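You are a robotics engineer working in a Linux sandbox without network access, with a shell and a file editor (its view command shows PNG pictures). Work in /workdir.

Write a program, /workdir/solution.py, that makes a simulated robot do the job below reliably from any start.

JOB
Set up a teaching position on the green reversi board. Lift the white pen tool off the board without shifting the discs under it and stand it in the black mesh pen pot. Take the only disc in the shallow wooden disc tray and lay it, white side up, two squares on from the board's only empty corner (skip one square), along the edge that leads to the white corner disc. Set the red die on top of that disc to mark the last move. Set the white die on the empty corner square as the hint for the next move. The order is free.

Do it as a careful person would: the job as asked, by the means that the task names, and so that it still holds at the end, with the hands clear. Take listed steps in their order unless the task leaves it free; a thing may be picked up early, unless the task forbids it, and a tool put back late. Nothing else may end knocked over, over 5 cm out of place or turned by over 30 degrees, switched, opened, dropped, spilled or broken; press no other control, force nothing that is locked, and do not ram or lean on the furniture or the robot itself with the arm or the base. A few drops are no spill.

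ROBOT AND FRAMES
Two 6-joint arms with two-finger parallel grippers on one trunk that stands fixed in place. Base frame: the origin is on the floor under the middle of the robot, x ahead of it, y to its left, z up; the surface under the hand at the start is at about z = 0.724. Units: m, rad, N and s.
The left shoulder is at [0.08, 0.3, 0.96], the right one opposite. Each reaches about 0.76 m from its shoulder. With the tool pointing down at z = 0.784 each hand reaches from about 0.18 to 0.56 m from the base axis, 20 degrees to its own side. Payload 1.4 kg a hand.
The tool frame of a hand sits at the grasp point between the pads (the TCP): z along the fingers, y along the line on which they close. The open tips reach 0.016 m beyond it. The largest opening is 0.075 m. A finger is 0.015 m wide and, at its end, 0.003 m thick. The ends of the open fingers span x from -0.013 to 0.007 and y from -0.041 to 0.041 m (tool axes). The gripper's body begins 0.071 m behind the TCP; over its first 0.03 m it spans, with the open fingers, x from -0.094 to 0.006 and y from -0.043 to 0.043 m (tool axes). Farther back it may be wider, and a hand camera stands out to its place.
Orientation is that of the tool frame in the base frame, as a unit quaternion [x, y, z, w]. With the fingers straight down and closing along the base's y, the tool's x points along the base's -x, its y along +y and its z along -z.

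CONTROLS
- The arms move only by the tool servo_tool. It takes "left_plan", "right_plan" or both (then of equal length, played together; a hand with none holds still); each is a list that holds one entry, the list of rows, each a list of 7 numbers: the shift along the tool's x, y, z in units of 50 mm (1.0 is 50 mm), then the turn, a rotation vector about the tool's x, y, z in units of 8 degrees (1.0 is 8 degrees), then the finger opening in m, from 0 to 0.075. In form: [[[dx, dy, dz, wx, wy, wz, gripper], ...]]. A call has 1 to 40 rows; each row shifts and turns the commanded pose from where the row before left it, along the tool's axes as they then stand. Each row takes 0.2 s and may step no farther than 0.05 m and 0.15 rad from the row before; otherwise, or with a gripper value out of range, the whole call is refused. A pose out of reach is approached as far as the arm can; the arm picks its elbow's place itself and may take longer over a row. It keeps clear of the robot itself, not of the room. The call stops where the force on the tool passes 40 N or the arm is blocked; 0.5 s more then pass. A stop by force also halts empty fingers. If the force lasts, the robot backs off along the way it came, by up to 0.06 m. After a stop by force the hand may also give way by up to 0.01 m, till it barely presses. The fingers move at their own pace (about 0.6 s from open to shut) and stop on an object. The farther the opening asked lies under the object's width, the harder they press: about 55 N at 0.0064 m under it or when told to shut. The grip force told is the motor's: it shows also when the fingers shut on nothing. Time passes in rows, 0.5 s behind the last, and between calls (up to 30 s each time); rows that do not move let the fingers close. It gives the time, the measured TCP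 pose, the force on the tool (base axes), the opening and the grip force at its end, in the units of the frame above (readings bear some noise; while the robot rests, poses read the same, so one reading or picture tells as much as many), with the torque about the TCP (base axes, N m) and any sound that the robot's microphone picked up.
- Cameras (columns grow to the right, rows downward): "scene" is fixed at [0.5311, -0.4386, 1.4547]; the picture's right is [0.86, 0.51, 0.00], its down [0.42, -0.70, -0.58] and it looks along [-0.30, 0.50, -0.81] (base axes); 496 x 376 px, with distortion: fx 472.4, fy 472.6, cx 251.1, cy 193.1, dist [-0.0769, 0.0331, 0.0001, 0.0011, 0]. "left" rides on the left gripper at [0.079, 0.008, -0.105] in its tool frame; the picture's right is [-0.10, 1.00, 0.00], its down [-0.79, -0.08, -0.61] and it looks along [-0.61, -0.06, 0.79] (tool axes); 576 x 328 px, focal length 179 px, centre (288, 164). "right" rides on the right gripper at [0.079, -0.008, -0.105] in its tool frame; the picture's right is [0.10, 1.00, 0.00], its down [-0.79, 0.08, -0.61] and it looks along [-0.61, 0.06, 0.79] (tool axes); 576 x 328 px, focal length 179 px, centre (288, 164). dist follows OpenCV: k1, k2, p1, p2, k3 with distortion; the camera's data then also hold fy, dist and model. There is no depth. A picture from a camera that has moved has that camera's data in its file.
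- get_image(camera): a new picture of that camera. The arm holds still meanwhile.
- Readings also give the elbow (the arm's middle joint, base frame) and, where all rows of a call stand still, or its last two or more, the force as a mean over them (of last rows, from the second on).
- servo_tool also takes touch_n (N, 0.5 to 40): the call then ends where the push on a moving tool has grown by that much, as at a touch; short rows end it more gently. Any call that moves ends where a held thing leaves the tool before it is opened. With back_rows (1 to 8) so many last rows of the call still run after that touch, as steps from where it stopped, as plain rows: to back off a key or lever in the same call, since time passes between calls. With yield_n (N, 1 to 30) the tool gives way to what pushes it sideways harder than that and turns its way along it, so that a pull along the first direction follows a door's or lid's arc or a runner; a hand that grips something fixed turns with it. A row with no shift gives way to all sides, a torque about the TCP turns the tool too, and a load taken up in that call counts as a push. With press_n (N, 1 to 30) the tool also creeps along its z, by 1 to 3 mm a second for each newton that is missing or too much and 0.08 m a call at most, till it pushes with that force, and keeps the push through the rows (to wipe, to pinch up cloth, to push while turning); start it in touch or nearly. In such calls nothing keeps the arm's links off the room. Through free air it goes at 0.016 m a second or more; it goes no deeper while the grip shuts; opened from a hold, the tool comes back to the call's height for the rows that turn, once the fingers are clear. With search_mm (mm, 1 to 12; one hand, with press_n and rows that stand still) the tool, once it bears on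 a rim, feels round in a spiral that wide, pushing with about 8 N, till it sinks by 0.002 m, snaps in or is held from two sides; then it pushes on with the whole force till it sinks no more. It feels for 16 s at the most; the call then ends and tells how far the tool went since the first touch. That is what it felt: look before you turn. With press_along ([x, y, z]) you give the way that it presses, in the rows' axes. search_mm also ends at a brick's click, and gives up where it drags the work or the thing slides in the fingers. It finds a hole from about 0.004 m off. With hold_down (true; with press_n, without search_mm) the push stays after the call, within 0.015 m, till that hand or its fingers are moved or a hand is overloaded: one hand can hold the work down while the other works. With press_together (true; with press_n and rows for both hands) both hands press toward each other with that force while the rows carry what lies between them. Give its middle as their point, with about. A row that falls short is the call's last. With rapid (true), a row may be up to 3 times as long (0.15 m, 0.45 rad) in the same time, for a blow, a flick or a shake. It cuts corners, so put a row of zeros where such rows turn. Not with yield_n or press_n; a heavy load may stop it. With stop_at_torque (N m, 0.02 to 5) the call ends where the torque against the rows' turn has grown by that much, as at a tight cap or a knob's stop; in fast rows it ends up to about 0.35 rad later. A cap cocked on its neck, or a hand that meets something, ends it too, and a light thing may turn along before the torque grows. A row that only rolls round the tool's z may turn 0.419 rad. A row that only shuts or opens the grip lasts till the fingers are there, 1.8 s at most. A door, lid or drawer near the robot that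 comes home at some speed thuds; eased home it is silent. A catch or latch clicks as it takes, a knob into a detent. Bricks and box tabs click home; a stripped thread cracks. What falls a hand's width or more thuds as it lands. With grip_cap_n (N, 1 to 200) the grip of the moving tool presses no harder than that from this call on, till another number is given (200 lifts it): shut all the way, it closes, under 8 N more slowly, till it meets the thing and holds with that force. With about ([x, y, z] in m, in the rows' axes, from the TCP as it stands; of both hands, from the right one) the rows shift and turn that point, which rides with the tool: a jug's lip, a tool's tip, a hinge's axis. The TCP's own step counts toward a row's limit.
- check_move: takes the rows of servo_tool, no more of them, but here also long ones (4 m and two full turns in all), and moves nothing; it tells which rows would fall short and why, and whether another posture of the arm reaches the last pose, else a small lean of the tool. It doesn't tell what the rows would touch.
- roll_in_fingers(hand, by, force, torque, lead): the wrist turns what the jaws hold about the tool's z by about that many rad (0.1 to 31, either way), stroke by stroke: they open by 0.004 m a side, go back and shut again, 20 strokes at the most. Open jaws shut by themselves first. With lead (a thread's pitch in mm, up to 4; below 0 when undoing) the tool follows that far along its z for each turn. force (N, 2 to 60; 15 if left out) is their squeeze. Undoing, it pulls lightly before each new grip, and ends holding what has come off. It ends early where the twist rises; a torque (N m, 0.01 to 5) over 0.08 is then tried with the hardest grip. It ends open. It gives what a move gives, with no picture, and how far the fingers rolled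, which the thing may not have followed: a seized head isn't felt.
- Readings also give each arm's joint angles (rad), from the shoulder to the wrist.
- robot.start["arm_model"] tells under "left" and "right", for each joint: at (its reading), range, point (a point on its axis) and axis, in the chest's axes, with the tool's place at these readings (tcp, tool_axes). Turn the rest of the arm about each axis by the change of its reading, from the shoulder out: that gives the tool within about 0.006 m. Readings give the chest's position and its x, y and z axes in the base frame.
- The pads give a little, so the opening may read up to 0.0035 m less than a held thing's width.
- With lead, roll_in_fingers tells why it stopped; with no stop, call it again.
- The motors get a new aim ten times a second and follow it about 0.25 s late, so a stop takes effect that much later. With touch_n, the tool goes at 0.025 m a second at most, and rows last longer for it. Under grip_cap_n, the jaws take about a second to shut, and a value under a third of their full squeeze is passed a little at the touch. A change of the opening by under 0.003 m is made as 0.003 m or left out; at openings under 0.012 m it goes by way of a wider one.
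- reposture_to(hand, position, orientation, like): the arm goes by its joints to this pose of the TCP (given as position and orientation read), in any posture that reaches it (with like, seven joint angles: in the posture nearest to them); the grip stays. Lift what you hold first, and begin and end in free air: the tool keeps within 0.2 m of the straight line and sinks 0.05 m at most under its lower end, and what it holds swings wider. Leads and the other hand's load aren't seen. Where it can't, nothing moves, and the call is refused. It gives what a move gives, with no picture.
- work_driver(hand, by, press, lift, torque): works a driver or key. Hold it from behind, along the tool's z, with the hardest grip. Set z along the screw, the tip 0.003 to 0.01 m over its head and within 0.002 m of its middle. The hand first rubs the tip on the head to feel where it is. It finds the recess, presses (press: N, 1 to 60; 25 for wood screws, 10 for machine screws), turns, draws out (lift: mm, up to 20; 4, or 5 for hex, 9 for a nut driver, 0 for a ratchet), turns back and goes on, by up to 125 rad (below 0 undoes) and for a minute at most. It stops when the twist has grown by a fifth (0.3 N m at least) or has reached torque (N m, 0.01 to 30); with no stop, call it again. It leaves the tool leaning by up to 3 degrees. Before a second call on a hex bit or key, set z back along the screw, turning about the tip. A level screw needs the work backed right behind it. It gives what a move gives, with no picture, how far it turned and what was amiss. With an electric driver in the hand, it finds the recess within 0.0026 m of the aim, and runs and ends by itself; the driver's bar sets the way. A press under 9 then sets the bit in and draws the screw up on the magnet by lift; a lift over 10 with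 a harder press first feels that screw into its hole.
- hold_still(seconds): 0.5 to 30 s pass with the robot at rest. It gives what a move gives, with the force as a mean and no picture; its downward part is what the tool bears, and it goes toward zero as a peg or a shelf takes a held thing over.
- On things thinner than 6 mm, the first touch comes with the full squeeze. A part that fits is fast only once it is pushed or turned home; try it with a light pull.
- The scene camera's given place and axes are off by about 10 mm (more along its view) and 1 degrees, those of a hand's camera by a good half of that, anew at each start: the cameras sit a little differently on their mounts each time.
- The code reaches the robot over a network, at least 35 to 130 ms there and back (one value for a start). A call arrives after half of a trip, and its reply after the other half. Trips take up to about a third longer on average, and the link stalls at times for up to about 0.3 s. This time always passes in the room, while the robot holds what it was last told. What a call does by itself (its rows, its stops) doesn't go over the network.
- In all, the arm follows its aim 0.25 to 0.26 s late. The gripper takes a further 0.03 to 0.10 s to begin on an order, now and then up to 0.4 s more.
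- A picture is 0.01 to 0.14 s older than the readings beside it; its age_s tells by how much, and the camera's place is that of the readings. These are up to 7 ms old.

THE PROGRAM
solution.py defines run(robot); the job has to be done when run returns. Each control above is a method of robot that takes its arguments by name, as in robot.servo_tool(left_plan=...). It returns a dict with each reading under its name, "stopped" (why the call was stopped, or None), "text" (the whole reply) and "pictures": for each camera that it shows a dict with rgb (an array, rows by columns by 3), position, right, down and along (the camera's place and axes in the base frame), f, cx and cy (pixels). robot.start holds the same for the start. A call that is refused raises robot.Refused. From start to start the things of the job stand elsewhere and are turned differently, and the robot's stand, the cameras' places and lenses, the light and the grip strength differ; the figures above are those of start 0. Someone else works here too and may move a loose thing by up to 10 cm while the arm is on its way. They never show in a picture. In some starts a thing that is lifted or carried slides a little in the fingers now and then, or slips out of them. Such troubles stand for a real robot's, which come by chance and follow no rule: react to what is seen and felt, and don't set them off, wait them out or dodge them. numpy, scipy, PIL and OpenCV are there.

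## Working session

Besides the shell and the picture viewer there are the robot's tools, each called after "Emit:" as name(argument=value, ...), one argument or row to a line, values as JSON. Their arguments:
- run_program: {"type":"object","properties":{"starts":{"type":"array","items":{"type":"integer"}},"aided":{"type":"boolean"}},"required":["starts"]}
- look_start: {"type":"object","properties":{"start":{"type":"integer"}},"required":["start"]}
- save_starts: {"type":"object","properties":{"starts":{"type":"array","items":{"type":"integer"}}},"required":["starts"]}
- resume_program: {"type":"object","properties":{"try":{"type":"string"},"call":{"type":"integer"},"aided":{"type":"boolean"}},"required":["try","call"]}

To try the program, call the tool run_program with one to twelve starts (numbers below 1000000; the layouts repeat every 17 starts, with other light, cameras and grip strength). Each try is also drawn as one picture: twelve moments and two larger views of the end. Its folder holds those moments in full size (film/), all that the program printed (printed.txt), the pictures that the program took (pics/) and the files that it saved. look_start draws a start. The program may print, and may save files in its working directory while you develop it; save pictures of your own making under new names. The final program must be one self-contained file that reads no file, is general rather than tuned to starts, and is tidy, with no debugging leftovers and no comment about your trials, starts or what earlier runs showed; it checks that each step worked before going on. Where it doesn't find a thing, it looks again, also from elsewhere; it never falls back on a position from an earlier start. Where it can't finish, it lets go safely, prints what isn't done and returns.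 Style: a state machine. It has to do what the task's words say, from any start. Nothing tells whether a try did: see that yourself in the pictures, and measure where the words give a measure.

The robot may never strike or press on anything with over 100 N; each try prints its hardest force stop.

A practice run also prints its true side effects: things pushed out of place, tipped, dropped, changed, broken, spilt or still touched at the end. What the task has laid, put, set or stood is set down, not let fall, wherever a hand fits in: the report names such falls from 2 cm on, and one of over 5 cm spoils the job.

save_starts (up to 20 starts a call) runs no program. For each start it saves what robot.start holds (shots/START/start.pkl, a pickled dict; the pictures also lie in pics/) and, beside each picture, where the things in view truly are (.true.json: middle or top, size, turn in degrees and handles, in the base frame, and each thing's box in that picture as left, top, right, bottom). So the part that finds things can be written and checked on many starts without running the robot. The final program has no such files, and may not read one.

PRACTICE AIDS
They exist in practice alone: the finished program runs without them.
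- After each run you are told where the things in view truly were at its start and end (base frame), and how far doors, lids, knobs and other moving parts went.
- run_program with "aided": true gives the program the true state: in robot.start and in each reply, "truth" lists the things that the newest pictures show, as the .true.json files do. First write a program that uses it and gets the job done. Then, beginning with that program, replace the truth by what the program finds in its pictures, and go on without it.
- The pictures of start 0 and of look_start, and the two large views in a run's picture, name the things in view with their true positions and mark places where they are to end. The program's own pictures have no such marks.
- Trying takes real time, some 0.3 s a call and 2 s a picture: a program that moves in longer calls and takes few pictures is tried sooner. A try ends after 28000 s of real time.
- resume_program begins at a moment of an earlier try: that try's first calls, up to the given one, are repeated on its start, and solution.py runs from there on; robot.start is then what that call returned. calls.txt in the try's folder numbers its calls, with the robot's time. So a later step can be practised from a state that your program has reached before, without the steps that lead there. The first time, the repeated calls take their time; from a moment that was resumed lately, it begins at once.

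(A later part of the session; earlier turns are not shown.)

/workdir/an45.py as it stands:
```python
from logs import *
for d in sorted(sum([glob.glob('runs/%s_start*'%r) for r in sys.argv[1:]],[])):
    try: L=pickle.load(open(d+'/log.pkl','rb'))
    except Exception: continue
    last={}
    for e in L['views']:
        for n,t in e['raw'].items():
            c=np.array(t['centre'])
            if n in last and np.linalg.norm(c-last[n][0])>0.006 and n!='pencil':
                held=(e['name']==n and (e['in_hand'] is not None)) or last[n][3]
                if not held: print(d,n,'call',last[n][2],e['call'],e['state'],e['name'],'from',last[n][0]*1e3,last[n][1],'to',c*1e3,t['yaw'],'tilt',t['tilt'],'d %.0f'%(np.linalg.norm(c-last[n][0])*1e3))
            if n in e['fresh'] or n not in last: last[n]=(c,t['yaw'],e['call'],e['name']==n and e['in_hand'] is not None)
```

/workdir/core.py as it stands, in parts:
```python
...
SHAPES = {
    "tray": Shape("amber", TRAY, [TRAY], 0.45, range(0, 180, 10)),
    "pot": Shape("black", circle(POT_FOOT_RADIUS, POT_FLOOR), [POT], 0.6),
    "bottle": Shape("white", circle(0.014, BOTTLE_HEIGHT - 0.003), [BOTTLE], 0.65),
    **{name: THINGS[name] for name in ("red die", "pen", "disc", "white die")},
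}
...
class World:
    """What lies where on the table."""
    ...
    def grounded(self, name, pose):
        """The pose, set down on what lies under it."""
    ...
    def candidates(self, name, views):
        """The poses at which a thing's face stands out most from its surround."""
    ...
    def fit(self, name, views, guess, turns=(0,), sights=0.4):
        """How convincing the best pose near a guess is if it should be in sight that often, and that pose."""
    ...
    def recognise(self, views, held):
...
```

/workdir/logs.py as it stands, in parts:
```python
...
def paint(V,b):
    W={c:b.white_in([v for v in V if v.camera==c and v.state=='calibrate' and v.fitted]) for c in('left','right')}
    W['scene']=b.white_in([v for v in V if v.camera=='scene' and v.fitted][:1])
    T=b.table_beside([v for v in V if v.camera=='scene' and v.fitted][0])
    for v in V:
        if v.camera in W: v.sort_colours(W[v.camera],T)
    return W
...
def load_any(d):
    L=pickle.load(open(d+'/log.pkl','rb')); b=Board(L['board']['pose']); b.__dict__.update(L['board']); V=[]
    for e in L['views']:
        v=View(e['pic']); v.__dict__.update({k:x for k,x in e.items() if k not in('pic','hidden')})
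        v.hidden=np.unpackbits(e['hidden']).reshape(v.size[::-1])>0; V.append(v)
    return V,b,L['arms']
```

Emit:
run_program(
  starts=[136,137,138,139,140,141,142,143,144,145,146,147],
  aided=true,
)

```text
start 136: the program ran to its end; ended at 316 s after 171 calls; force stops 0; side effects: none; picture: runs/023_start136/film.png
truly, at the start (base frame, m): pen tool middle [0.369, -0.161, 0.76], turned -90.0 degrees; pen pot top [0.43, 0.34, 0.728], turned -90.0 degrees; reversi disc middle [0.34, 0.2, 0.733], turned -90.0 degrees; board square a six top [0.407, 0.007, 0.748], turned -90.0 degrees; dice middle [0.487, 0.119, 0.732], turned -64.0 degrees; dice middle [0.426, 0.247, 0.732], turned -36.0 degrees; board square a eight top [0.323, 0.007, 0.748], turned -90.0 degrees; reversi disc middle [0.322, -0.079, 0.751], turned 78.0 degrees; reversi disc middle [0.321, -0.118, 0.751], turned -171.0 degrees; reversi disc middle [0.365, -0.033, 0.751], turned 179.0 degrees; reversi disc middle [0.363, -0.077, 0.751], turned -70.0 degrees; reversi disc middle [0.364, -0.12, 0.751], turned 41.0 degrees; reversi disc middle [0.324, -0.16, 0.751], turned -60.0 degrees; reversi disc middle [0.407, -0.076, 0.751], turned 142.0 degrees; reversi disc middle [0.365, -0.159, 0.751], turned 115.0 degrees; pencil middle [0.447, 0.34, 0.801], turned -90.0 degrees
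truly, at the end (base frame, m): pen tool middle [0.43, 0.337, 0.788], turned -18.0 degrees; pen pot top [0.43, 0.34, 0.728], turned -90.0 degrees; reversi disc middle [0.405, 0.008, 0.751], turned -148.0 degrees; board square a six top [0.407, 0.007, 0.748], turned -90.0 degrees; dice middle [0.405, 0.006, 0.762], turned -38.0 degrees; dice middle [0.321, 0.005, 0.756], turned -76.0 degrees; board square a eight top [0.323, 0.007, 0.748], turned -90.0 degrees; reversi disc middle [0.325, -0.289, 0.751], turned 88.0 degrees; pencil middle [0.446, 0.346, 0.801], turned -93.0 degrees; reversi disc middle [0.366, -0.29, 0.751], turned -77.0 degrees; pen pot middle [0.43, 0.34, 0.773], turned -90.0 degrees; reversi disc middle [0.323, -0.244, 0.751], turned 51.0 degrees; reversi disc middle [0.365, -0.247, 0.751], turned 14.0 degrees; reversi disc middle [0.41, -0.287, 0.751], turned -114.0 degrees; reversi disc middle [0.321, -0.203, 0.751], turned -23.0 degrees; disc tray middle [0.34, 0.2, 0.733], turned -90.0 degrees
The position is set up.

start 137: the program ran to its end; ended at 365 s after 185 calls; force stops 0; side effects: none; picture: runs/023_start137/film.png
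truly, at the start (base frame, m): pen tool middle [0.419, -0.211, 0.76], turned -90.0 degrees; pen pot top [0.48, 0.29, 0.728], turned -90.0 degrees; reversi disc middle [0.39, 0.15, 0.733], turned -90.0 degrees; board square a six top [0.457, -0.043, 0.748], turned -90.0 degrees; dice middle [0.541, 0.059, 0.732], turned -10.0 degrees; dice middle [0.558, 0.12, 0.732], turned -113.0 degrees; board square a eight top [0.373, -0.043, 0.748], turned -90.0 degrees; disc tray middle [0.39, 0.15, 0.733], turned -90.0 degrees; pencil middle [0.497, 0.29, 0.801], turned -90.0 degrees; pen pot middle [0.48, 0.29, 0.773], turned -90.0 degrees; reversi disc middle [0.372, -0.129, 0.751], turned 78.0 degrees; hand gel cap middle [0.608, 0.17, 0.805], turned -70.0 degrees; reversi disc middle [0.415, -0.083, 0.751], turned 179.0 degrees; reversi disc middle [0.371, -0.168, 0.751], turned -171.0 degrees; reversi disc middle [0.413, -0.127, 0.751], turned -70.0 degrees; hand gel bottle middle [0.608, 0.17, 0.764], turned -70.0 degrees
truly, at the end (base frame, m): pen tool middle [0.478, 0.297, 0.788], turned 18.0 degrees; pen pot top [0.48, 0.29, 0.728], turned -90.0 degrees; reversi disc middle [0.456, -0.043, 0.751], turned -149.0 degrees; board square a six top [0.457, -0.043, 0.748], turned -90.0 degrees; dice middle [0.459, -0.045, 0.762], turned -40.0 degrees; dice middle [0.37, -0.044, 0.756], turned -78.0 degrees; board square a eight top [0.373, -0.043, 0.748], turned -90.0 degrees; reversi disc middle [0.375, -0.339, 0.751], turned 88.0 degrees; reversi disc middle [0.373, -0.294, 0.751], turned 51.0 degrees; reversi disc middle [0.416, -0.34, 0.751], turned -77.0 degrees; reversi disc middle [0.371, -0.253, 0.751], turned -23.0 degrees; reversi disc middle [0.415,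 -0.297, 0.751], turned 14.0 degrees; pencil middle [0.497, 0.289, 0.801], turned -89.0 degrees; reversi disc middle [0.46, -0.337, 0.751], turned -114.0 degrees; pen pot middle [0.48, 0.29, 0.773], turned -90.0 degrees; reversi disc middle [0.417, -0.251, 0.751], turned -134.0 degrees
truly, parts that move: tablet power key slides from 0 (shut) to 1 (open) mm: -0 at the start, -0 to -0 on the way, -0 at the end
Trouble: the white die isn't where it was.
The position is set up.

start 138: the program ran to its end; ended at 343 s after 176 calls; force stops 0; side effects: none; picture: runs/023_start138/film.png
truly, at the start (base frame, m): pen tool middle [0.369, -0.211, 0.76], turned -90.0 degrees; pen pot top [0.43, 0.29, 0.728], turned -90.0 degrees; reversi disc middle [0.34, 0.15, 0.733], turned -90.0 degrees; board square a six top [0.407, -0.043, 0.748], turned -90.0 degrees; dice middle [0.47, 0.198, 0.732], turned 134.0 degrees; dice middle [0.428, 0.15, 0.732], turned 129.0 degrees; board square a eight top [0.323, -0.043, 0.748], turned -90.0 degrees; pencil middle [0.447, 0.29, 0.801], turned -90.0 degrees; pen pot middle [0.43, 0.29, 0.773], turned -90.0 degrees; disc tray middle [0.34, 0.15, 0.733], turned -90.0 degrees; reversi disc middle [0.322, -0.129, 0.751], turned 78.0 degrees; reversi disc middle [0.365, -0.083, 0.751], turned 179.0 degrees; reversi disc middle [0.363, -0.127, 0.751], turned -70.0 degrees; reversi disc middle [0.321, -0.168, 0.751], turned -171.0 degrees; reversi disc middle [0.364, -0.17, 0.751], turned 41.0 degrees; reversi disc middle [0.407, -0.126, 0.751], turned 142.0 degrees
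truly, at the end (base frame, m): pen tool middle [0.449, 0.301, 0.791], turned 157.0 degrees; pen pot top [0.43, 0.29, 0.728], turned -90.0 degrees; reversi disc middle [0.408, -0.042, 0.751], turned -154.0 degrees; board square a six top [0.407, -0.043, 0.748], turned -90.0 degrees; dice middle [0.408, -0.041, 0.762], turned 46.0 degrees; dice middle [0.325, -0.046, 0.756], turned -23.0 degrees; board square a eight top [0.323, -0.043, 0.748], turned -90.0 degrees; reversi disc middle [0.325, -0.339, 0.751], turned 88.0 degrees; reversi disc middle [0.366, -0.34, 0.751], turned -77.0 degrees; reversi disc middle [0.323, -0.294, 0.751], turned 51.0 degrees; pencil middle [0.444, 0.281, 0.8], turned -104.0 degrees; reversi disc middle [0.365, -0.297, 0.751], turned 14.0 degrees; reversi disc middle [0.41, -0.337, 0.751], turned -114.0 degrees; reversi disc middle [0.321, -0.253, 0.751], turned -23.0 degrees; pen pot middle [0.43, 0.29, 0.773], turned -90.0 degrees; reversi disc middle [0.407, -0.295, 0.751], turned -97.0 degrees
truly, parts that move: tablet power key slides from 0 (shut) to 1 (open) mm: -0 at the start, -0 to -0 on the way, -0 at the end; tablet volume plus key slides from 0 (shut) to 1 (open) mm: -0 at the start, -0 to -0 on the way, -0 at the end; tablet volume minus key slides from 0 (shut) to 1 (open) mm: -0 at the start, -0 to -0 on the way, -0 at the end
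The position is set up.

start 139: the program ran to its end; ended at 373 s after 204 calls; force stops 0; side effects: none; picture: runs/023_start139/film.png
truly, at the start (base frame, m): pen tool middle [0.469, -0.211, 0.76], turned -90.0 degrees; pen pot top [0.53, 0.29, 0.728], turned -90.0 degrees; reversi disc middle [0.44, 0.15, 0.733], turned -90.0 degrees; board square a six top [0.507, -0.043, 0.748], turned -90.0 degrees; dice middle [0.597, 0.194, 0.732], turned -26.0 degrees; dice middle [0.538, 0.146, 0.732], turned 115.0 degrees; board square a eight top [0.423, -0.043, 0.748], turned -90.0 degrees; reversi disc middle [0.425, -0.339, 0.751], turned 88.0 degrees; reversi disc middle [0.423, -0.294, 0.751], turned 51.0 degrees; reversi disc middle [0.466, -0.34, 0.751], turned -77.0 degrees; disc tray middle [0.44, 0.15, 0.733], turned -90.0 degrees; reversi disc middle [0.421, -0.253, 0.751], turned -23.0 degrees; reversi disc middle [0.465, -0.297, 0.751], turned 14.0 degrees; pencil middle [0.547, 0.29, 0.801], turned -90.0 degrees; pen pot middle [0.53, 0.29, 0.773], turned -90.0 degrees; reversi disc middle [0.51, -0.337, 0.751], turned -114.0 degrees
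truly, at the end (base frame, m): pen tool middle [0.526, 0.289, 0.785], turned 35.0 degrees; pen pot top [0.53, 0.29, 0.728], turned -90.0 degrees; reversi disc middle [0.508, -0.046, 0.751], turned -168.0 degrees; board square a six top [0.507, -0.043, 0.748], turned -90.0 degrees; dice middle [0.506, -0.045, 0.762], turned -38.0 degrees; dice middle [0.424, -0.044, 0.756], turned -14.0 degrees; board square a eight top [0.423, -0.043, 0.748], turned -90.0 degrees; reversi disc middle [0.425, -0.339, 0.751], turned 88.0 degrees; reversi disc middle [0.423, -0.294, 0.751], turned 51.0 degrees; reversi disc middle [0.421, -0.253, 0.751], turned -23.0 degrees; reversi disc middle [0.466, -0.34, 0.751], turned -77.0 degrees; reversi disc middle [0.465, -0.297, 0.751], turned 14.0 degrees; reversi disc middle [0.424, -0.211, 0.751], turned -60.0 degrees; reversi disc middle [0.467, -0.251, 0.751], turned -134.0 degrees; reversi disc middle [0.51, -0.337, 0.751], turned -114.0 degrees; reversi disc middle [0.507, -0.295, 0.751], turned -97.0 degrees
Trouble: the right arm stopped (stopped in row 6 (right hand): the held thing left the tool; the commanded pose is now the measured one).
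The position is set up.

start 140: the program ran to its end; ended at 320 s after 170 calls; force stops 0; side effects: none; picture: runs/023_start140/film.png
truly, at the start (base frame, m): pen tool middle [0.469, -0.161, 0.76], turned -90.0 degrees; pen pot top [0.53, 0.34, 0.728], turned -90.0 degrees; reversi disc middle [0.44, 0.2, 0.733], turned -90.0 degrees; board square a six top [0.507, 0.007, 0.748], turned -90.0 degrees; dice middle [0.566, 0.094, 0.732], turned -126.0 degrees; dice middle [0.551, 0.148, 0.732], turned 61.0 degrees; board square a eight top [0.423, 0.007, 0.748], turned -90.0 degrees; disc tray middle [0.44, 0.2, 0.733], turned -90.0 degrees; pencil middle [0.547, 0.34, 0.801], turned -90.0 degrees; pen pot middle [0.53, 0.34, 0.773], turned -90.0 degrees; hand gel cap middle [0.658, 0.22, 0.805], turned -70.0 degrees; hand gel bottle middle [0.658, 0.22, 0.764], turned -70.0 degrees; reversi disc middle [0.425, -0.289, 0.751], turned 88.0 degrees; reversi disc middle [0.465, -0.033, 0.751], turned 179.0 degrees; reversi disc middle [0.466, -0.29, 0.751], turned -77.0 degrees; reversi disc middle [0.423, -0.244, 0.751], turned 51.0 degrees
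truly, at the end (base frame, m): pen tool middle [0.528, 0.343, 0.788], turned 47.0 degrees; pen pot top [0.53, 0.34, 0.728], turned -90.0 degrees; reversi disc middle [0.505, 0.004, 0.751], turned -166.0 degrees; board square a six top [0.507, 0.007, 0.748], turned -90.0 degrees; dice middle [0.504, 0.004, 0.762], turned -126.0 degrees; dice middle [0.424, 0.007, 0.756], turned -11.0 degrees; board square a eight top [0.423, 0.007, 0.748], turned -90.0 degrees; reversi disc middle [0.425, -0.289, 0.751], turned 88.0 degrees; reversi disc middle [0.423, -0.244, 0.751], turned 51.0 degrees; reversi disc middle [0.466, -0.29, 0.751], turned -77.0 degrees; reversi disc middle [0.421, -0.203, 0.751], turned -23.0 degrees; reversi disc middle [0.465, -0.247, 0.751], turned 14.0 degrees; pencil middle [0.546, 0.338, 0.8], turned -91.0 degrees; pen pot middle [0.53, 0.34, 0.773], turned -90.0 degrees; reversi disc middle [0.51, -0.287, 0.751], turned -114.0 degrees; reversi disc middle [0.467, -0.201, 0.751], turned -134.0 degrees
The position is set up.

start 141: the program ran to its end; ended at 361 s after 190 calls; force stops 0; side effects: none; picture: runs/023_start141/film.png
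truly, at the start (base frame, m): pen tool middle [0.469, -0.211, 0.76], turned -90.0 degrees; pen pot top [0.53, 0.29, 0.728], turned -90.0 degrees; reversi disc middle [0.44, 0.15, 0.733], turned -90.0 degrees; board square a six top [0.507, -0.043, 0.748], turned -90.0 degrees; dice middle [0.421, 0.031, 0.732], turned -73.0 degrees; dice middle [0.521, 0.155, 0.732], turned 110.0 degrees; board square a eight top [0.423, -0.043, 0.748], turned -90.0 degrees; disc tray middle [0.44, 0.15, 0.733], turned -90.0 degrees; pencil middle [0.547, 0.29, 0.801], turned -90.0 degrees; pen pot middle [0.53, 0.29, 0.773], turned -90.0 degrees; reversi disc middle [0.425, -0.339, 0.751], turned 88.0 degrees; reversi disc middle [0.423, -0.294, 0.751], turned 51.0 degrees; reversi disc middle [0.466, -0.34, 0.751], turned -77.0 degrees; hand gel cap middle [0.658, 0.17, 0.805], turned -70.0 degrees; reversi disc middle [0.465, -0.083, 0.751], turned 179.0 degrees; reversi disc middle [0.421, -0.253, 0.751], turned -23.0 degrees
truly, at the end (base frame, m): pen tool middle [0.529, 0.286, 0.785], turned 46.0 degrees; pen pot top [0.53, 0.29, 0.728], turned -90.0 degrees; reversi disc middle [0.508, -0.047, 0.751], turned -148.0 degrees; board square a six top [0.507, -0.043, 0.748], turned -90.0 degrees; dice middle [0.508, -0.05, 0.762], turned -56.0 degrees; dice middle [0.423, -0.044, 0.756], turned 107.0 degrees; board square a eight top [0.423, -0.043, 0.748], turned -90.0 degrees; reversi disc middle [0.425, -0.339, 0.751], turned 88.0 degrees; reversi disc middle [0.423, -0.294, 0.751], turned 51.0 degrees; reversi disc middle [0.466, -0.34, 0.751], turned -77.0 degrees; reversi disc middle [0.421, -0.253, 0.751], turned -23.0 degrees; reversi disc middle [0.465, -0.297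, 0.751], turned 14.0 degrees; reversi disc middle [0.424, -0.21, 0.751], turned -60.0 degrees; reversi disc middle [0.467, -0.251, 0.751], turned -134.0 degrees; reversi disc middle [0.51, -0.337, 0.751], turned -114.0 degrees; reversi disc middle [0.507, -0.295, 0.751], turned -97.0 degrees
Trouble: the red die isn't where it was.
The position is set up.

start 142: the program ran to its end; ended at 339 s after 176 calls; force stops 0; side effects: none; picture: runs/023_start142/film.png
truly, at the start (base frame, m): pen tool middle [0.369, -0.211, 0.76], turned -90.0 degrees; pen pot top [0.43, 0.29, 0.728], turned -90.0 degrees; reversi disc middle [0.34, 0.15, 0.733], turned -90.0 degrees; board square a six top [0.407, -0.043, 0.748], turned -90.0 degrees; dice middle [0.443, 0.162, 0.732], turned -69.0 degrees; dice middle [0.486, 0.134, 0.732], turned 9.0 degrees; board square a eight top [0.323, -0.043, 0.748], turned -90.0 degrees; reversi disc middle [0.365, -0.083, 0.751], turned 179.0 degrees; reversi disc middle [0.322, -0.129, 0.751], turned 78.0 degrees; reversi disc middle [0.363, -0.127, 0.751], turned -70.0 degrees; pencil middle [0.447, 0.29, 0.801], turned -90.0 degrees; reversi disc middle [0.321, -0.168, 0.751], turned -171.0 degrees; reversi disc middle [0.407, -0.126, 0.751], turned 142.0 degrees; reversi disc middle [0.364, -0.17, 0.751], turned 41.0 degrees; pen pot middle [0.43, 0.29, 0.773], turned -90.0 degrees; disc tray middle [0.34, 0.15, 0.733], turned -90.0 degrees
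truly, at the end (base frame, m): pen tool middle [0.431, 0.296, 0.785], turned -38.0 degrees; pen pot top [0.43, 0.29, 0.728], turned -90.0 degrees; reversi disc middle [0.407, -0.044, 0.751], turned -154.0 degrees; board square a six top [0.407, -0.043, 0.748], turned -90.0 degrees; dice middle [0.405, -0.044, 0.762], turned -132.0 degrees; dice middle [0.322, -0.043, 0.756], turned 8.0 degrees; board square a eight top [0.323, -0.043, 0.748], turned -90.0 degrees; reversi disc middle [0.325, -0.339, 0.751], turned 88.0 degrees; reversi disc middle [0.323, -0.294, 0.751], turned 51.0 degrees; reversi disc middle [0.366, -0.34, 0.751], turned -77.0 degrees; reversi disc middle [0.365, -0.297, 0.751], turned 14.0 degrees; reversi disc middle [0.321, -0.253, 0.751], turned -23.0 degrees; pencil middle [0.446, 0.301, 0.802], turned -96.0 degrees; reversi disc middle [0.41, -0.337, 0.751], turned -114.0 degrees; reversi disc middle [0.407, -0.295, 0.751], turned -97.0 degrees; reversi disc middle [0.367, -0.251, 0.751], turned -134.0 degrees
The position is set up.

start 143: the program ran to its end; ended at 324 s after 175 calls; force stops 0; side effects: none; picture: runs/023_start143/film.png
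truly, at the start (base frame, m): pen tool middle [0.419, -0.261, 0.76], turned -90.0 degrees; pen pot top [0.48, 0.24, 0.728], turned -90.0 degrees; reversi disc middle [0.39, 0.1, 0.733], turned -90.0 degrees; board square a six top [0.457, -0.093, 0.748], turned -90.0 degrees; dice middle [0.384, -0.006, 0.732], turned -67.0 degrees; dice middle [0.477, -0.018, 0.732], turned -12.0 degrees; board square a eight top [0.373, -0.093, 0.748], turned -90.0 degrees; pencil middle [0.497, 0.24, 0.801], turned -90.0 degrees; pen pot middle [0.48, 0.24, 0.773], turned -90.0 degrees; disc tray middle [0.39, 0.1, 0.733], turned -90.0 degrees; reversi disc middle [0.372, -0.179, 0.751], turned 78.0 degrees; reversi disc middle [0.415, -0.133, 0.751], turned 179.0 degrees; reversi disc middle [0.371, -0.218, 0.751], turned -171.0 degrees; reversi disc middle [0.413, -0.177, 0.751], turned -70.0 degrees; reversi disc middle [0.414, -0.22, 0.751], turned 41.0 degrees; reversi disc middle [0.374, -0.26, 0.751], turned -60.0 degrees
truly, at the end (base frame, m): pen tool middle [0.476, 0.246, 0.789], turned 29.0 degrees; pen pot top [0.479, 0.24, 0.728], turned -90.0 degrees; reversi disc middle [0.458, -0.089, 0.751], turned -22.0 degrees; board square a six top [0.457, -0.093, 0.748], turned -90.0 degrees; dice middle [0.46, -0.088, 0.762], turned -152.0 degrees; dice middle [0.375, -0.092, 0.756], turned -76.0 degrees; board square a eight top [0.373, -0.093, 0.748], turned -90.0 degrees; reversi disc middle [0.375, -0.389, 0.751], turned 88.0 degrees; reversi disc middle [0.373, -0.344, 0.751], turned 51.0 degrees; reversi disc middle [0.371, -0.303, 0.751], turned -23.0 degrees; reversi disc middle [0.416, -0.39, 0.751], turned -77.0 degrees; reversi disc middle [0.415, -0.347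, 0.751], turned 14.0 degrees; reversi disc middle [0.374, -0.26, 0.751], turned -60.0 degrees; reversi disc middle [0.417, -0.301, 0.751], turned -134.0 degrees; reversi disc middle [0.46, -0.387, 0.751], turned -114.0 degrees; reversi disc middle [0.457, -0.345, 0.751], turned -97.0 degrees
The position is set up.

start 144: the program ran to its end; ended at 365 s after 193 calls; force stops 0; side effects: none; picture: runs/023_start144/film.png
truly, at the start (base frame, m): pen tool middle [0.419, -0.211, 0.76], turned -90.0 degrees; pen pot top [0.48, 0.29, 0.728], turned -90.0 degrees; reversi disc middle [0.39, 0.15, 0.733], turned -90.0 degrees; board square a six top [0.457, -0.043, 0.748], turned -90.0 degrees; dice middle [0.559, 0.058, 0.732], turned 116.0 degrees; dice middle [0.511, 0.206, 0.732], turned -166.0 degrees; board square a eight top [0.373, -0.043, 0.748], turned -90.0 degrees; reversi disc middle [0.375, -0.339, 0.751], turned 88.0 degrees; pencil middle [0.497, 0.29, 0.801], turned -90.0 degrees; disc tray middle [0.39, 0.15, 0.733], turned -90.0 degrees; pen pot middle [0.48, 0.29, 0.773], turned -90.0 degrees; reversi disc middle [0.416, -0.339, 0.751], turned -77.0 degrees; reversi disc middle [0.374, -0.294, 0.751], turned 51.0 degrees; reversi disc middle [0.415, -0.297, 0.751], turned 14.0 degrees; reversi disc middle [0.46, -0.337, 0.751], turned -114.0 degrees; reversi disc middle [0.371, -0.253, 0.751], turned -23.0 degrees
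truly, at the end (base frame, m): pen tool middle [0.474, 0.291, 0.785], turned 28.0 degrees; pen pot top [0.48, 0.29, 0.728], turned -90.0 degrees; reversi disc middle [0.456, -0.045, 0.751], turned 151.0 degrees; board square a six top [0.457, -0.043, 0.748], turned -90.0 degrees; dice middle [0.456, -0.044, 0.762], turned 141.0 degrees; dice middle [0.371, -0.041, 0.756], turned 134.0 degrees; board square a eight top [0.373, -0.043, 0.748], turned -90.0 degrees; reversi disc middle [0.375, -0.339, 0.751], turned 88.0 degrees; reversi disc middle [0.374, -0.294, 0.751], turned 51.0 degrees; reversi disc middle [0.416, -0.339, 0.751], turned -77.0 degrees; reversi disc middle [0.371, -0.253, 0.751], turned -23.0 degrees; reversi disc middle [0.415, -0.297, 0.751], turned 14.0 degrees; reversi disc middle [0.46, -0.337, 0.751], turned -114.0 degrees; reversi disc middle [0.417, -0.251, 0.751], turned -134.0 degrees; pencil middle [0.496, 0.288, 0.801], turned -87.0 degrees; reversi disc middle [0.374, -0.21, 0.751], turned -60.0 degrees
Trouble: the disc isn't where it was.
The position is set up.

start 145: the program ran to its end; ended at 378 s after 192 calls; force stops 0; side effects: none; picture: runs/023_start145/film.png
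truly, at the start (base frame, m): pen tool middle [0.369, -0.211, 0.76], turned -90.0 degrees; pen pot top [0.43, 0.29, 0.728], turned -90.0 degrees; reversi disc middle [0.34, 0.15, 0.733], turned -90.0 degrees; board square a six top [0.407, -0.043, 0.748], turned -90.0 degrees; dice middle [0.49, 0.048, 0.732], turned -94.0 degrees; dice middle [0.424, 0.053, 0.732], turned -132.0 degrees; board square a eight top [0.323, -0.043, 0.748], turned -90.0 degrees; reversi disc middle [0.322, -0.129, 0.751], turned 78.0 degrees; reversi disc middle [0.365, -0.083, 0.751], turned 179.0 degrees; reversi disc middle [0.363, -0.126, 0.751], turned -70.0 degrees; reversi disc middle [0.321, -0.168, 0.751], turned -171.0 degrees; reversi disc middle [0.364, -0.17, 0.751], turned 41.0 degrees; reversi disc middle [0.407, -0.126, 0.751], turned 142.0 degrees; reversi disc middle [0.324, -0.21, 0.751], turned -60.0 degrees; reversi disc middle [0.411, -0.168, 0.751], turned -144.0 degrees; reversi disc middle [0.365, -0.209, 0.751], turned 115.0 degrees
truly, at the end (base frame, m): pen tool middle [0.423, 0.291, 0.785], turned 29.0 degrees; pen pot top [0.43, 0.29, 0.728], turned -90.0 degrees; reversi disc middle [0.406, -0.043, 0.751], turned -154.0 degrees; board square a six top [0.407, -0.043, 0.748], turned -90.0 degrees; dice middle [0.406, -0.045, 0.762], turned -135.0 degrees; dice middle [0.323, -0.042, 0.756], turned -157.0 degrees; board square a eight top [0.323, -0.043, 0.748], turned -90.0 degrees; reversi disc middle [0.325, -0.339, 0.751], turned 88.0 degrees; reversi disc middle [0.324, -0.294, 0.751], turned 51.0 degrees; reversi disc middle [0.366, -0.339, 0.751], turned -77.0 degrees; reversi disc middle [0.365, -0.297, 0.751], turned 14.0 degrees; reversi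 disc middle [0.321, -0.253, 0.751], turned -23.0 degrees; pencil middle [0.446, 0.287, 0.801], turned -88.0 degrees; reversi disc middle [0.41, -0.337, 0.751], turned -114.0 degrees; reversi disc middle [0.367, -0.251, 0.751], turned -134.0 degrees; reversi disc middle [0.407, -0.295, 0.751], turned -97.0 degrees
Trouble: the right arm stopped (stopped in row 7 (right hand): the held thing left the tool; the commanded pose is now the measured one).
The position is set up.

start 146: the program ran to its end; ended at 382 s after 208 calls; force stops 0; side effects: none; picture: runs/023_start146/film.png
truly, at the start (base frame, m): pen tool middle [0.419, -0.211, 0.76], turned -90.0 degrees; pen pot top [0.48, 0.29, 0.728], turned -90.0 degrees; reversi disc middle [0.39, 0.15, 0.733], turned -90.0 degrees; board square a six top [0.457, -0.043, 0.748], turned -90.0 degrees; dice middle [0.523, 0.18, 0.732], turned -104.0 degrees; dice middle [0.511, 0.22, 0.732], turned -159.0 degrees; board square a eight top [0.373, -0.043, 0.748], turned -90.0 degrees; pencil middle [0.497, 0.29, 0.801], turned -90.0 degrees; disc tray middle [0.39, 0.15, 0.733], turned -90.0 degrees; pen pot middle [0.48, 0.29, 0.773], turned -90.0 degrees; reversi disc middle [0.372, -0.129, 0.751], turned 78.0 degrees; reversi disc middle [0.415, -0.083, 0.751], turned 179.0 degrees; reversi disc middle [0.371, -0.168, 0.751], turned -171.0 degrees; hand gel cap middle [0.608, 0.17, 0.805], turned -70.0 degrees; reversi disc middle [0.413, -0.127, 0.751], turned -70.0 degrees; reversi disc middle [0.414, -0.17, 0.751], turned 41.0 degrees
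truly, at the end (base frame, m): pen tool middle [0.481, 0.288, 0.787], turned 34.0 degrees; pen pot top [0.48, 0.29, 0.728], turned -90.0 degrees; reversi disc middle [0.458, -0.043, 0.751], turned -19.0 degrees; board square a six top [0.457, -0.043, 0.748], turned -90.0 degrees; dice middle [0.457, -0.045, 0.762], turned -132.0 degrees; dice middle [0.371, -0.042, 0.756], turned 72.0 degrees; board square a eight top [0.373, -0.043, 0.748], turned -90.0 degrees; reversi disc middle [0.375, -0.339, 0.751], turned 88.0 degrees; reversi disc middle [0.373, -0.294, 0.751], turned 51.0 degrees; reversi disc middle [0.416, -0.34, 0.751], turned -77.0 degrees; reversi disc middle [0.371, -0.253, 0.751], turned -23.0 degrees; reversi disc middle [0.415, -0.297, 0.751], turned 14.0 degrees; reversi disc middle [0.46, -0.337, 0.751], turned -114.0 degrees; reversi disc middle [0.417, -0.251, 0.751], turned -134.0 degrees; reversi disc middle [0.374, -0.21, 0.751], turned -60.0 degrees; reversi disc middle [0.457, -0.295, 0.751], turned -97.0 degrees
The position is set up.

start 147: the program ran to its end; ended at 322 s after 173 calls; force stops 0; side effects: none; picture: runs/023_start147/film.png
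truly, at the start (base frame, m): pen tool middle [0.369, -0.211, 0.76], turned -90.0 degrees; pen pot top [0.43, 0.29, 0.728], turned -90.0 degrees; reversi disc middle [0.34, 0.15, 0.733], turned -90.0 degrees; board square a six top [0.407, -0.043, 0.748], turned -90.0 degrees; dice middle [0.46, 0.186, 0.732], turned 8.0 degrees; dice middle [0.492, 0.029, 0.732], turned -72.0 degrees; board square a eight top [0.323, -0.043, 0.748], turned -90.0 degrees; reversi disc middle [0.365, -0.083, 0.751], turned 179.0 degrees; reversi disc middle [0.322, -0.129, 0.751], turned 78.0 degrees; reversi disc middle [0.363, -0.126, 0.751], turned -70.0 degrees; pencil middle [0.447, 0.29, 0.801], turned -90.0 degrees; reversi disc middle [0.321, -0.168, 0.751], turned -171.0 degrees; reversi disc middle [0.407, -0.126, 0.751], turned 142.0 degrees; pen pot middle [0.43, 0.29, 0.773], turned -90.0 degrees; reversi disc middle [0.364, -0.17, 0.751], turned 41.0 degrees; disc tray middle [0.34, 0.15, 0.733], turned -90.0 degrees
truly, at the end (base frame, m): pen tool middle [0.431, 0.287, 0.787], turned 42.0 degrees; pen pot top [0.43, 0.29, 0.728], turned -90.0 degrees; reversi disc middle [0.408, -0.044, 0.751], turned -14.0 degrees; board square a six top [0.407, -0.043, 0.748], turned -90.0 degrees; dice middle [0.407, -0.043, 0.762], turned -42.0 degrees; dice middle [0.322, -0.043, 0.756], turned -109.0 degrees; board square a eight top [0.323, -0.043, 0.748], turned -90.0 degrees; reversi disc middle [0.325, -0.339, 0.751], turned 88.0 degrees; reversi disc middle [0.366, -0.339, 0.751], turned -77.0 degrees; reversi disc middle [0.323, -0.294, 0.751], turned 51.0 degrees; reversi disc middle [0.365, -0.297, 0.751], turned 14.0 degrees; reversi disc middle [0.321, -0.253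, 0.751], turned -23.0 degrees; reversi disc middle [0.41, -0.337, 0.751], turned -114.0 degrees; pencil middle [0.446, 0.278, 0.802], turned -89.0 degrees; reversi disc middle [0.407, -0.295, 0.751], turned -97.0 degrees; reversi disc middle [0.367, -0.251, 0.751], turned -134.0 degrees
The position is set up.
```

```bash
cd /workdir; for s in 139 145 146; do echo "#### $s"; grep '==\|Trouble\|recognise\|text' runs/023_start$s/trace.txt | sed 's/recognise.*end/rec/; s/ cpu.*//' | cut -c1-100 | tr '\n' ';' | sed 's/   */ /g'; echo; done; python3 an45.py 023
```

```text
#### 139
== find_board None;== calibrate None;== survey None; [41] rec 0.00 off [205.1, 164.0, 223.0];== approach disc;== pick disc;== place disc;== survey disc; [76] rec 0.00 off [1.8, 258.0, 223.6];== approach red die;== pick red die;== place red die;== survey red die; [106] rec 0.00 off [4.5, 4.1, 223.5];== approach white die;== pick white die;== place white die;== survey white die; [135] rec 0.00 off [4.4, 4.1, 2.6];== approach pen;== pick pen; [146] text ['stopped in row 6 (right hand): the held thing left the tool; the commanded pose is n;Trouble: the right arm stopped (stopped in row 6 (right hand): the held thing left the tool; the com;== recover pen;== survey pen; [156] rec 0.00 off [4.2, 4.1, 2.3];== approach pen;== pick pen;== hand_over pen;== insert pen;== survey pen; [203] rec 0.79 off [4.3, 3.7, 2.5];== finish pen;
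#### 145
== find_board None;== calibrate None;== survey None; [35] rec 0.00 off [204.9, 181.4, 141.6];== approach disc;== pick disc;== place disc;== survey disc; [68] rec 0.00 off [0.7, 127.6, 141.6];== approach red die;== pick red die;== place red die;== survey red die; [96] rec 0.00 off [0.4, 2.0, 141.5];== approach white die;== pick white die;== place white die;== survey white die; [124] rec 0.00 off [0.4, 2.0, 0.8];== approach pen;== pick pen; [135] text ['stopped in row 7 (right hand): the held thing left the tool; the commanded pose is n;Trouble: the right arm stopped (stopped in row 7 (right hand): the held thing left the tool; the com;== recover pen;== survey pen; [145] rec 0.00 off [0.4, 2.2, 0.8];== approach pen;== pick pen;== hand_over pen;== insert pen;== survey pen; [191] rec 0.67 off [0.5, 1.8, 0.8];== finish pen;
#### 146
== find_board None;== calibrate None;== survey None; [35] rec 0.00 off [205.1, 137.4, 298.2];== approach disc;== pick disc;== place disc;== survey disc; [72] rec 0.00 off [6.8, 228.1, 298.4];== approach disc;== pick disc;== place disc;== survey disc; [104] rec 0.00 off [1.5, 235.3, 298.4];== approach red die;== pick red die;== place red die;== survey red die; [133] rec 0.00 off [1.5, 2.4, 298.3];== approach white die;== pick white die;== place white die;== survey white die; [160] rec 0.00 off [1.7, 2.5, 2.0];== approach pen;== pick pen;== hand_over pen;== insert pen;== survey pen; [207] rec 0.73 off [1.7, 2.2, 2.0];== finish pen;
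runs/023_start137 white die call 99 102 approach white die from [558. 120. 732.] -113.0 to [568. 206. 732.] -98.0 tilt 0 d 87
runs/023_start139 disc call 41 44 approach disc from [440. 150. 733.] -90.0 to [450. 179. 733.] -91.0 tilt 0 d 31
runs/023_start141 red die call 71 75 approach red die from [421.  31. 732.] -73.0 to [449.  43. 732.] -66.0 tilt 0 d 30
runs/023_start144 disc call 41 45 approach disc from [390. 150. 733.] -90.0 to [382. 194. 733.] -89.0 tilt 0 d 45
```

```bash
cd /workdir; for s in 139 141 143; do echo "#### $s"; awk '/== place red die/{p=1} /== survey/{p=0} p' runs/023_start$s/trace.txt | cut -c1-130; grep recognise runs/023_start$s/trace.txt | sed 's/.*end//' | tr '\n' ' '; echo; done;  echo; awk '/== place disc/{p=1} /== survey/{p=0} p' runs/023_start146/trace.txt | cut -c1-130
```

```text
#### 139
== place red die cpu 17 call 88
   [89] t182 left 10 rows to [500.  -41.7 832.6] err [-2.1  0.   1.3] F [-1.4  2.4  0.8] open 15.2
   [90] look left fit True true in tool [ 4.5 -0.6 13.4] tilt 4 held [ 2.1  0.  15.8]
   [91] t184 left 3 rows to [501.4 -42.9 809.6] err [-0.3 -0.9  0.8] F [0.  1.2 2.6] open 15.2
   [92] look left fit True true in tool [ 4.8 -0.8 13.1] tilt 4 held [ 2.1  0.  15.8]
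   [93] t186 left 2 rows to [501.7 -41.9 797.3] err [-0.2 -0.3 -1.4] F [-0.6  0.   1.3] open 15.2
   [94] t187 left 1 rows to [501.  -40.9 793. ] err [-0.9  0.8 -0.6] F [-3.9  2.2  1.2] open 15.2
   [95] t188 left 1 rows to [503.9 -43.1 791. ] err [ 2.  -1.5  0.7] F [-1.5  1.6  1.5] open 15.2
   [96] t189 left 1 rows to [502.9 -42.9 790.4] err [ 1.1 -1.5  0.3] F [ 4.  -2.9  0.5] open 15.2
   [98] t192 left 5 rows to [499.2 -40.6 824.5] err [-0.3  0.7 -3.9] F [ 0.6  0.6 -2.1] open 28.2
 0.00 off [205.1, 164.0, 223.0]  0.00 off [1.8, 258.0, 223.6]  0.00 off [4.5, 4.1, 223.5]  0.00 off [4.4, 4.1, 2.6]  0.00 off [4.2, 4.1, 2.3]  0.79 off [4.3, 3.7, 2.5] 
#### 141
== place red die cpu 20 call 95
   [96] t203 right 5 rows to [496.3 -44.9 807.7] err [-0.4  1.1 -0.8] F [-0.5 -0.6 -2.8] open 15.5
   [97] look right fit True true in tool [ 0.2 -0.1 11.7] tilt 0 held [ 0.3  0.  12.9]
   [98] t204 right 3 rows to [497.6 -47.1 790.7] err [-0.   0.9  3.7] F [0.1 1.  1.3] open 15.5
   [99] look right fit True true in tool [ 0.7  0.7 11.2] tilt 0 held [ 0.3  0.  12.9]
   [100] t206 right 2 rows to [497.8 -49.2 775.3] err [ 0.3 -1.4 -1.2] F [-1.6 -0.5  1. ] open 15.5
   [101] t207 right 1 rows to [499.9 -47.8 773.7] err [1.7 1.2 2.3] F [-0.2  1.3  2. ] open 15.5
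   [102] t208 right 1 rows to [497.8 -48.8 767.7] err [ 0.1 -0.7 -0.3] F [ 0.6 -0.7  1.9] open 15.5
   [104] t212 right 5 rows to [495.8 -49.3 802.1] err [-2.4 -1.3 -4.5] F [-0.4  0.8 -2.5] open 28.4
 0.00 off [205.0, 121.8, 222.6]  0.00 off [3.0, 119.1, 222.6]  0.00 off [3.2, 110.6, 222.6]  0.00 off [4.2, 3.1, 222.4]  0.00 off [4.4, 2.5, 1.5]  0.79 off [4.3, 3.4, 1.4] 
#### 143
== place red die cpu 15 call 83
   [84] t168 right 13 rows to [455.8 -88.3 817.4] err [-1.1  1.8  0.9] F [ 3.   1.7 -0.7] open 15.3
   [85] look right fit True true in tool [ 1.1 -0.3 12.7] tilt 0 held [ 0.7  0.  12. ]
   [86] t170 right 3 rows to [457.5 -91.1 794.9] err [ 0.3 -1.2 -0.2] F [-0.7 -0.1  1.3] open 15.3
   [87] look right fit True true in tool [ 0.6  0.4 12.7] tilt 1 held [ 0.7  0.  12. ]
   [88] t171 right 2 rows to [458.9 -90.9 785. ] err [ 1.4 -0.2  0.5] F [ 0.  -0.1  0.4] open 15.3
   [89] t173 right 1 rows to [459.  -90.9 779.5] err [ 1.1  0.6 -0. ] F [-0.2 -0.7  2.2] open 15.3
   [90] t174 right 1 rows to [458.5 -88.7 777.2] err [1.4 1.3 1.2] F [ 0.4 -0.3  1.7] open 15.3
   [92] t177 right 5 rows to [454.7 -90.5 813.6] err [-3.4 -1.8 -3. ] F [-0.8 -0.1 -2. ] open 28.2
 0.00 off [205.1, 107.1, 130.9]  0.00 off [3.6, 116.2, 130.9]  0.00 off [3.6, 1.8, 130.8]  0.00 off [3.4, 1.8, 2.9]  0.79 off [3.6, 1.7, 2.8] 

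== place disc cpu 11 call 47
   [48] t112 right 19 rows to [454.2 -48.2 810.7] err [1.8 2.7 3.7] F [ 4.1  2.9 -1.4] open 33.3
   [49] look right fit True true in tool [ 1.3  0.2 17. ] tilt 1 held [ 2.2  0.  14.6]
   [50] t114 right 3 rows to [451.2 -52.7 787.3] err [-2.6 -0.2  1.7] F [-1.  -0.7  1.2] open 33.3
   [51] look right fit True true in tool [ 1.5  0.5 17.2] tilt 0 held [ 2.2  0.  14.6]
   [52] t115 right 2 rows to [452.7 -52.  776.3] err [-1.1  1.   1.4] F [-0.7 -0.3  1.7] open 33.3
   [53] look right fit True true in tool [ 1.2 -0.1 17. ] tilt 0 held [ 2.2  0.  14.6]
   [53] fit disc q 0.98 moved [-3.6 -2.6  0. ]
   [54] t116 right 1 rows to [452.4 -50.2 774.8] err [-1.5  0.9 -0.2] F [-5.2 -3.5  1.8] open 33.3
   [55] t118 right 1 rows to [450.9 -50.2 769.7] err [-1.4 -1.4 -0.4] F [-3.8 -2.7  1.1] open 33.3
   [56] t119 right 1 rows to [454.7 -47.8 769.5] err [2.6 1.1 3.1] F [-2.3 -1.7  2.9] open 33.3
   [57] t120 right 1 rows to [454.1 -47.9 769.2] err [1.5 1.2 2.3] F [-0.6 -1.6  2.4] open 33.3
   [58] t121 right 1 rows to [454.3 -48.4 769. ] err [2.1 0.3 2.1] F [-2.6 -0.6  3.5] open 33.3
   [61] t126 right 5 rows to [448.7 -49.9 799.2] err [-5.1 -3.2 -9.1] F [-0.1  0.  -1.2] open 46.2
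== place disc cpu 14 call 83
   [84] t166 right 2 rows to [453.4 -50.1 811.7] err [0.3 1.1 2.4] F [ 2.9  2.5 -1.2] open 33.3
   [85] look right fit True true in tool [ 3.3  0.6 16.1] tilt 0 held [ 3.6  0.  16.4]
   [86] t168 right 3 rows to [452.4 -51.5 787.7] err [-1.5  1.1 -0.2] F [-0.6  0.3  1.8] open 33.3
   [87] look right fit True true in tool [ 3.3  0.8 15.7] tilt 1 held [ 3.6  0.  16.4]
   [88] t169 right 2 rows to [452.6 -51.3 778.7] err [-1.   1.   1.3] F [-0.2 -0.5  1.2] open 33.3
   [89] look right fit True true in tool [ 2.5  0.  16. ] tilt 0 held [ 3.6  0.  16.4]
   [89] fit disc q 0.99 moved [-0.9 -0.4  0. ]
   [90] t171 right 1 rows to [453.1 -51.7 772.4] err [-0.7  0.8  0.1] F [-1.2 -0.1  1.6] open 33.3
   [91] t172 right 1 rows to [453.5 -52.4 769.4] err [-0.1  0.   0.5] F [-0.6  0.6  2.1] open 33.3
   [93] t175 right 5 rows to [453.2 -54.9 805.2] err [-3.1 -2.8 -3.6] F [ 0.2  0.1 -2.1] open 46.2
```

```bash
cd /workdir; cat > an57.py <<'E'
from logs import *
from multiprocessing import Pool
def one(d):
    try: V,b,_=load_any(d); paint(V,b)
    except Exception as e: return d,None
    S=[v for v in V if v.state=='survey']; groups=[]
    for v in S:
        if v.camera=='scene': groups.append([])
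        if groups: groups[-1].append(v)
    w=World(b); w.recognise(groups[0],None)
    true=w.fit('pen',groups[0],w.where['pen'],SHAPES['pen'].twins,1.4)[0]
    w=World(b); w.recognise(groups[-1],'pen')
    false=max(w.fit('pen',groups[-1],w.grounded('pen',g),SHAPES['pen'].twins,1.4)[0] for g in w.candidates('pen',groups[-1]))
    return d,true,false
if __name__=='__main__':
    cv2.setNumThreads(1)
    R=[one(d) for d in sorted(glob.glob('runs/023_start*')+glob.glob('runs/016_start*'))]
    print(' '.join('%s:%.2f/%.2f'%(r[0][-3:],r[1],r[2]) for r in R if r[1] is not None))
E
time python3 an57.py
```

```text
110:0.94/0.58 118:0.86/0.30 124:0.96/0.35 125:0.91/0.78 126:0.90/0.23 127:0.93/0.25 128:0.93/0.49 129:0.93/0.38 136:0.87/0.24 137:0.92/0.60 138:0.93/0.58 139:0.93/0.23 140:0.95/0.56 141:0.92/0.31 142:0.93/0.34 143:0.93/0.17 144:0.91/0.19 145:0.91/0.40 146:0.92/0.49 147:0.92/0.47
real	2m45.339s
user	2m43.683s
sys	0m0.712s
```

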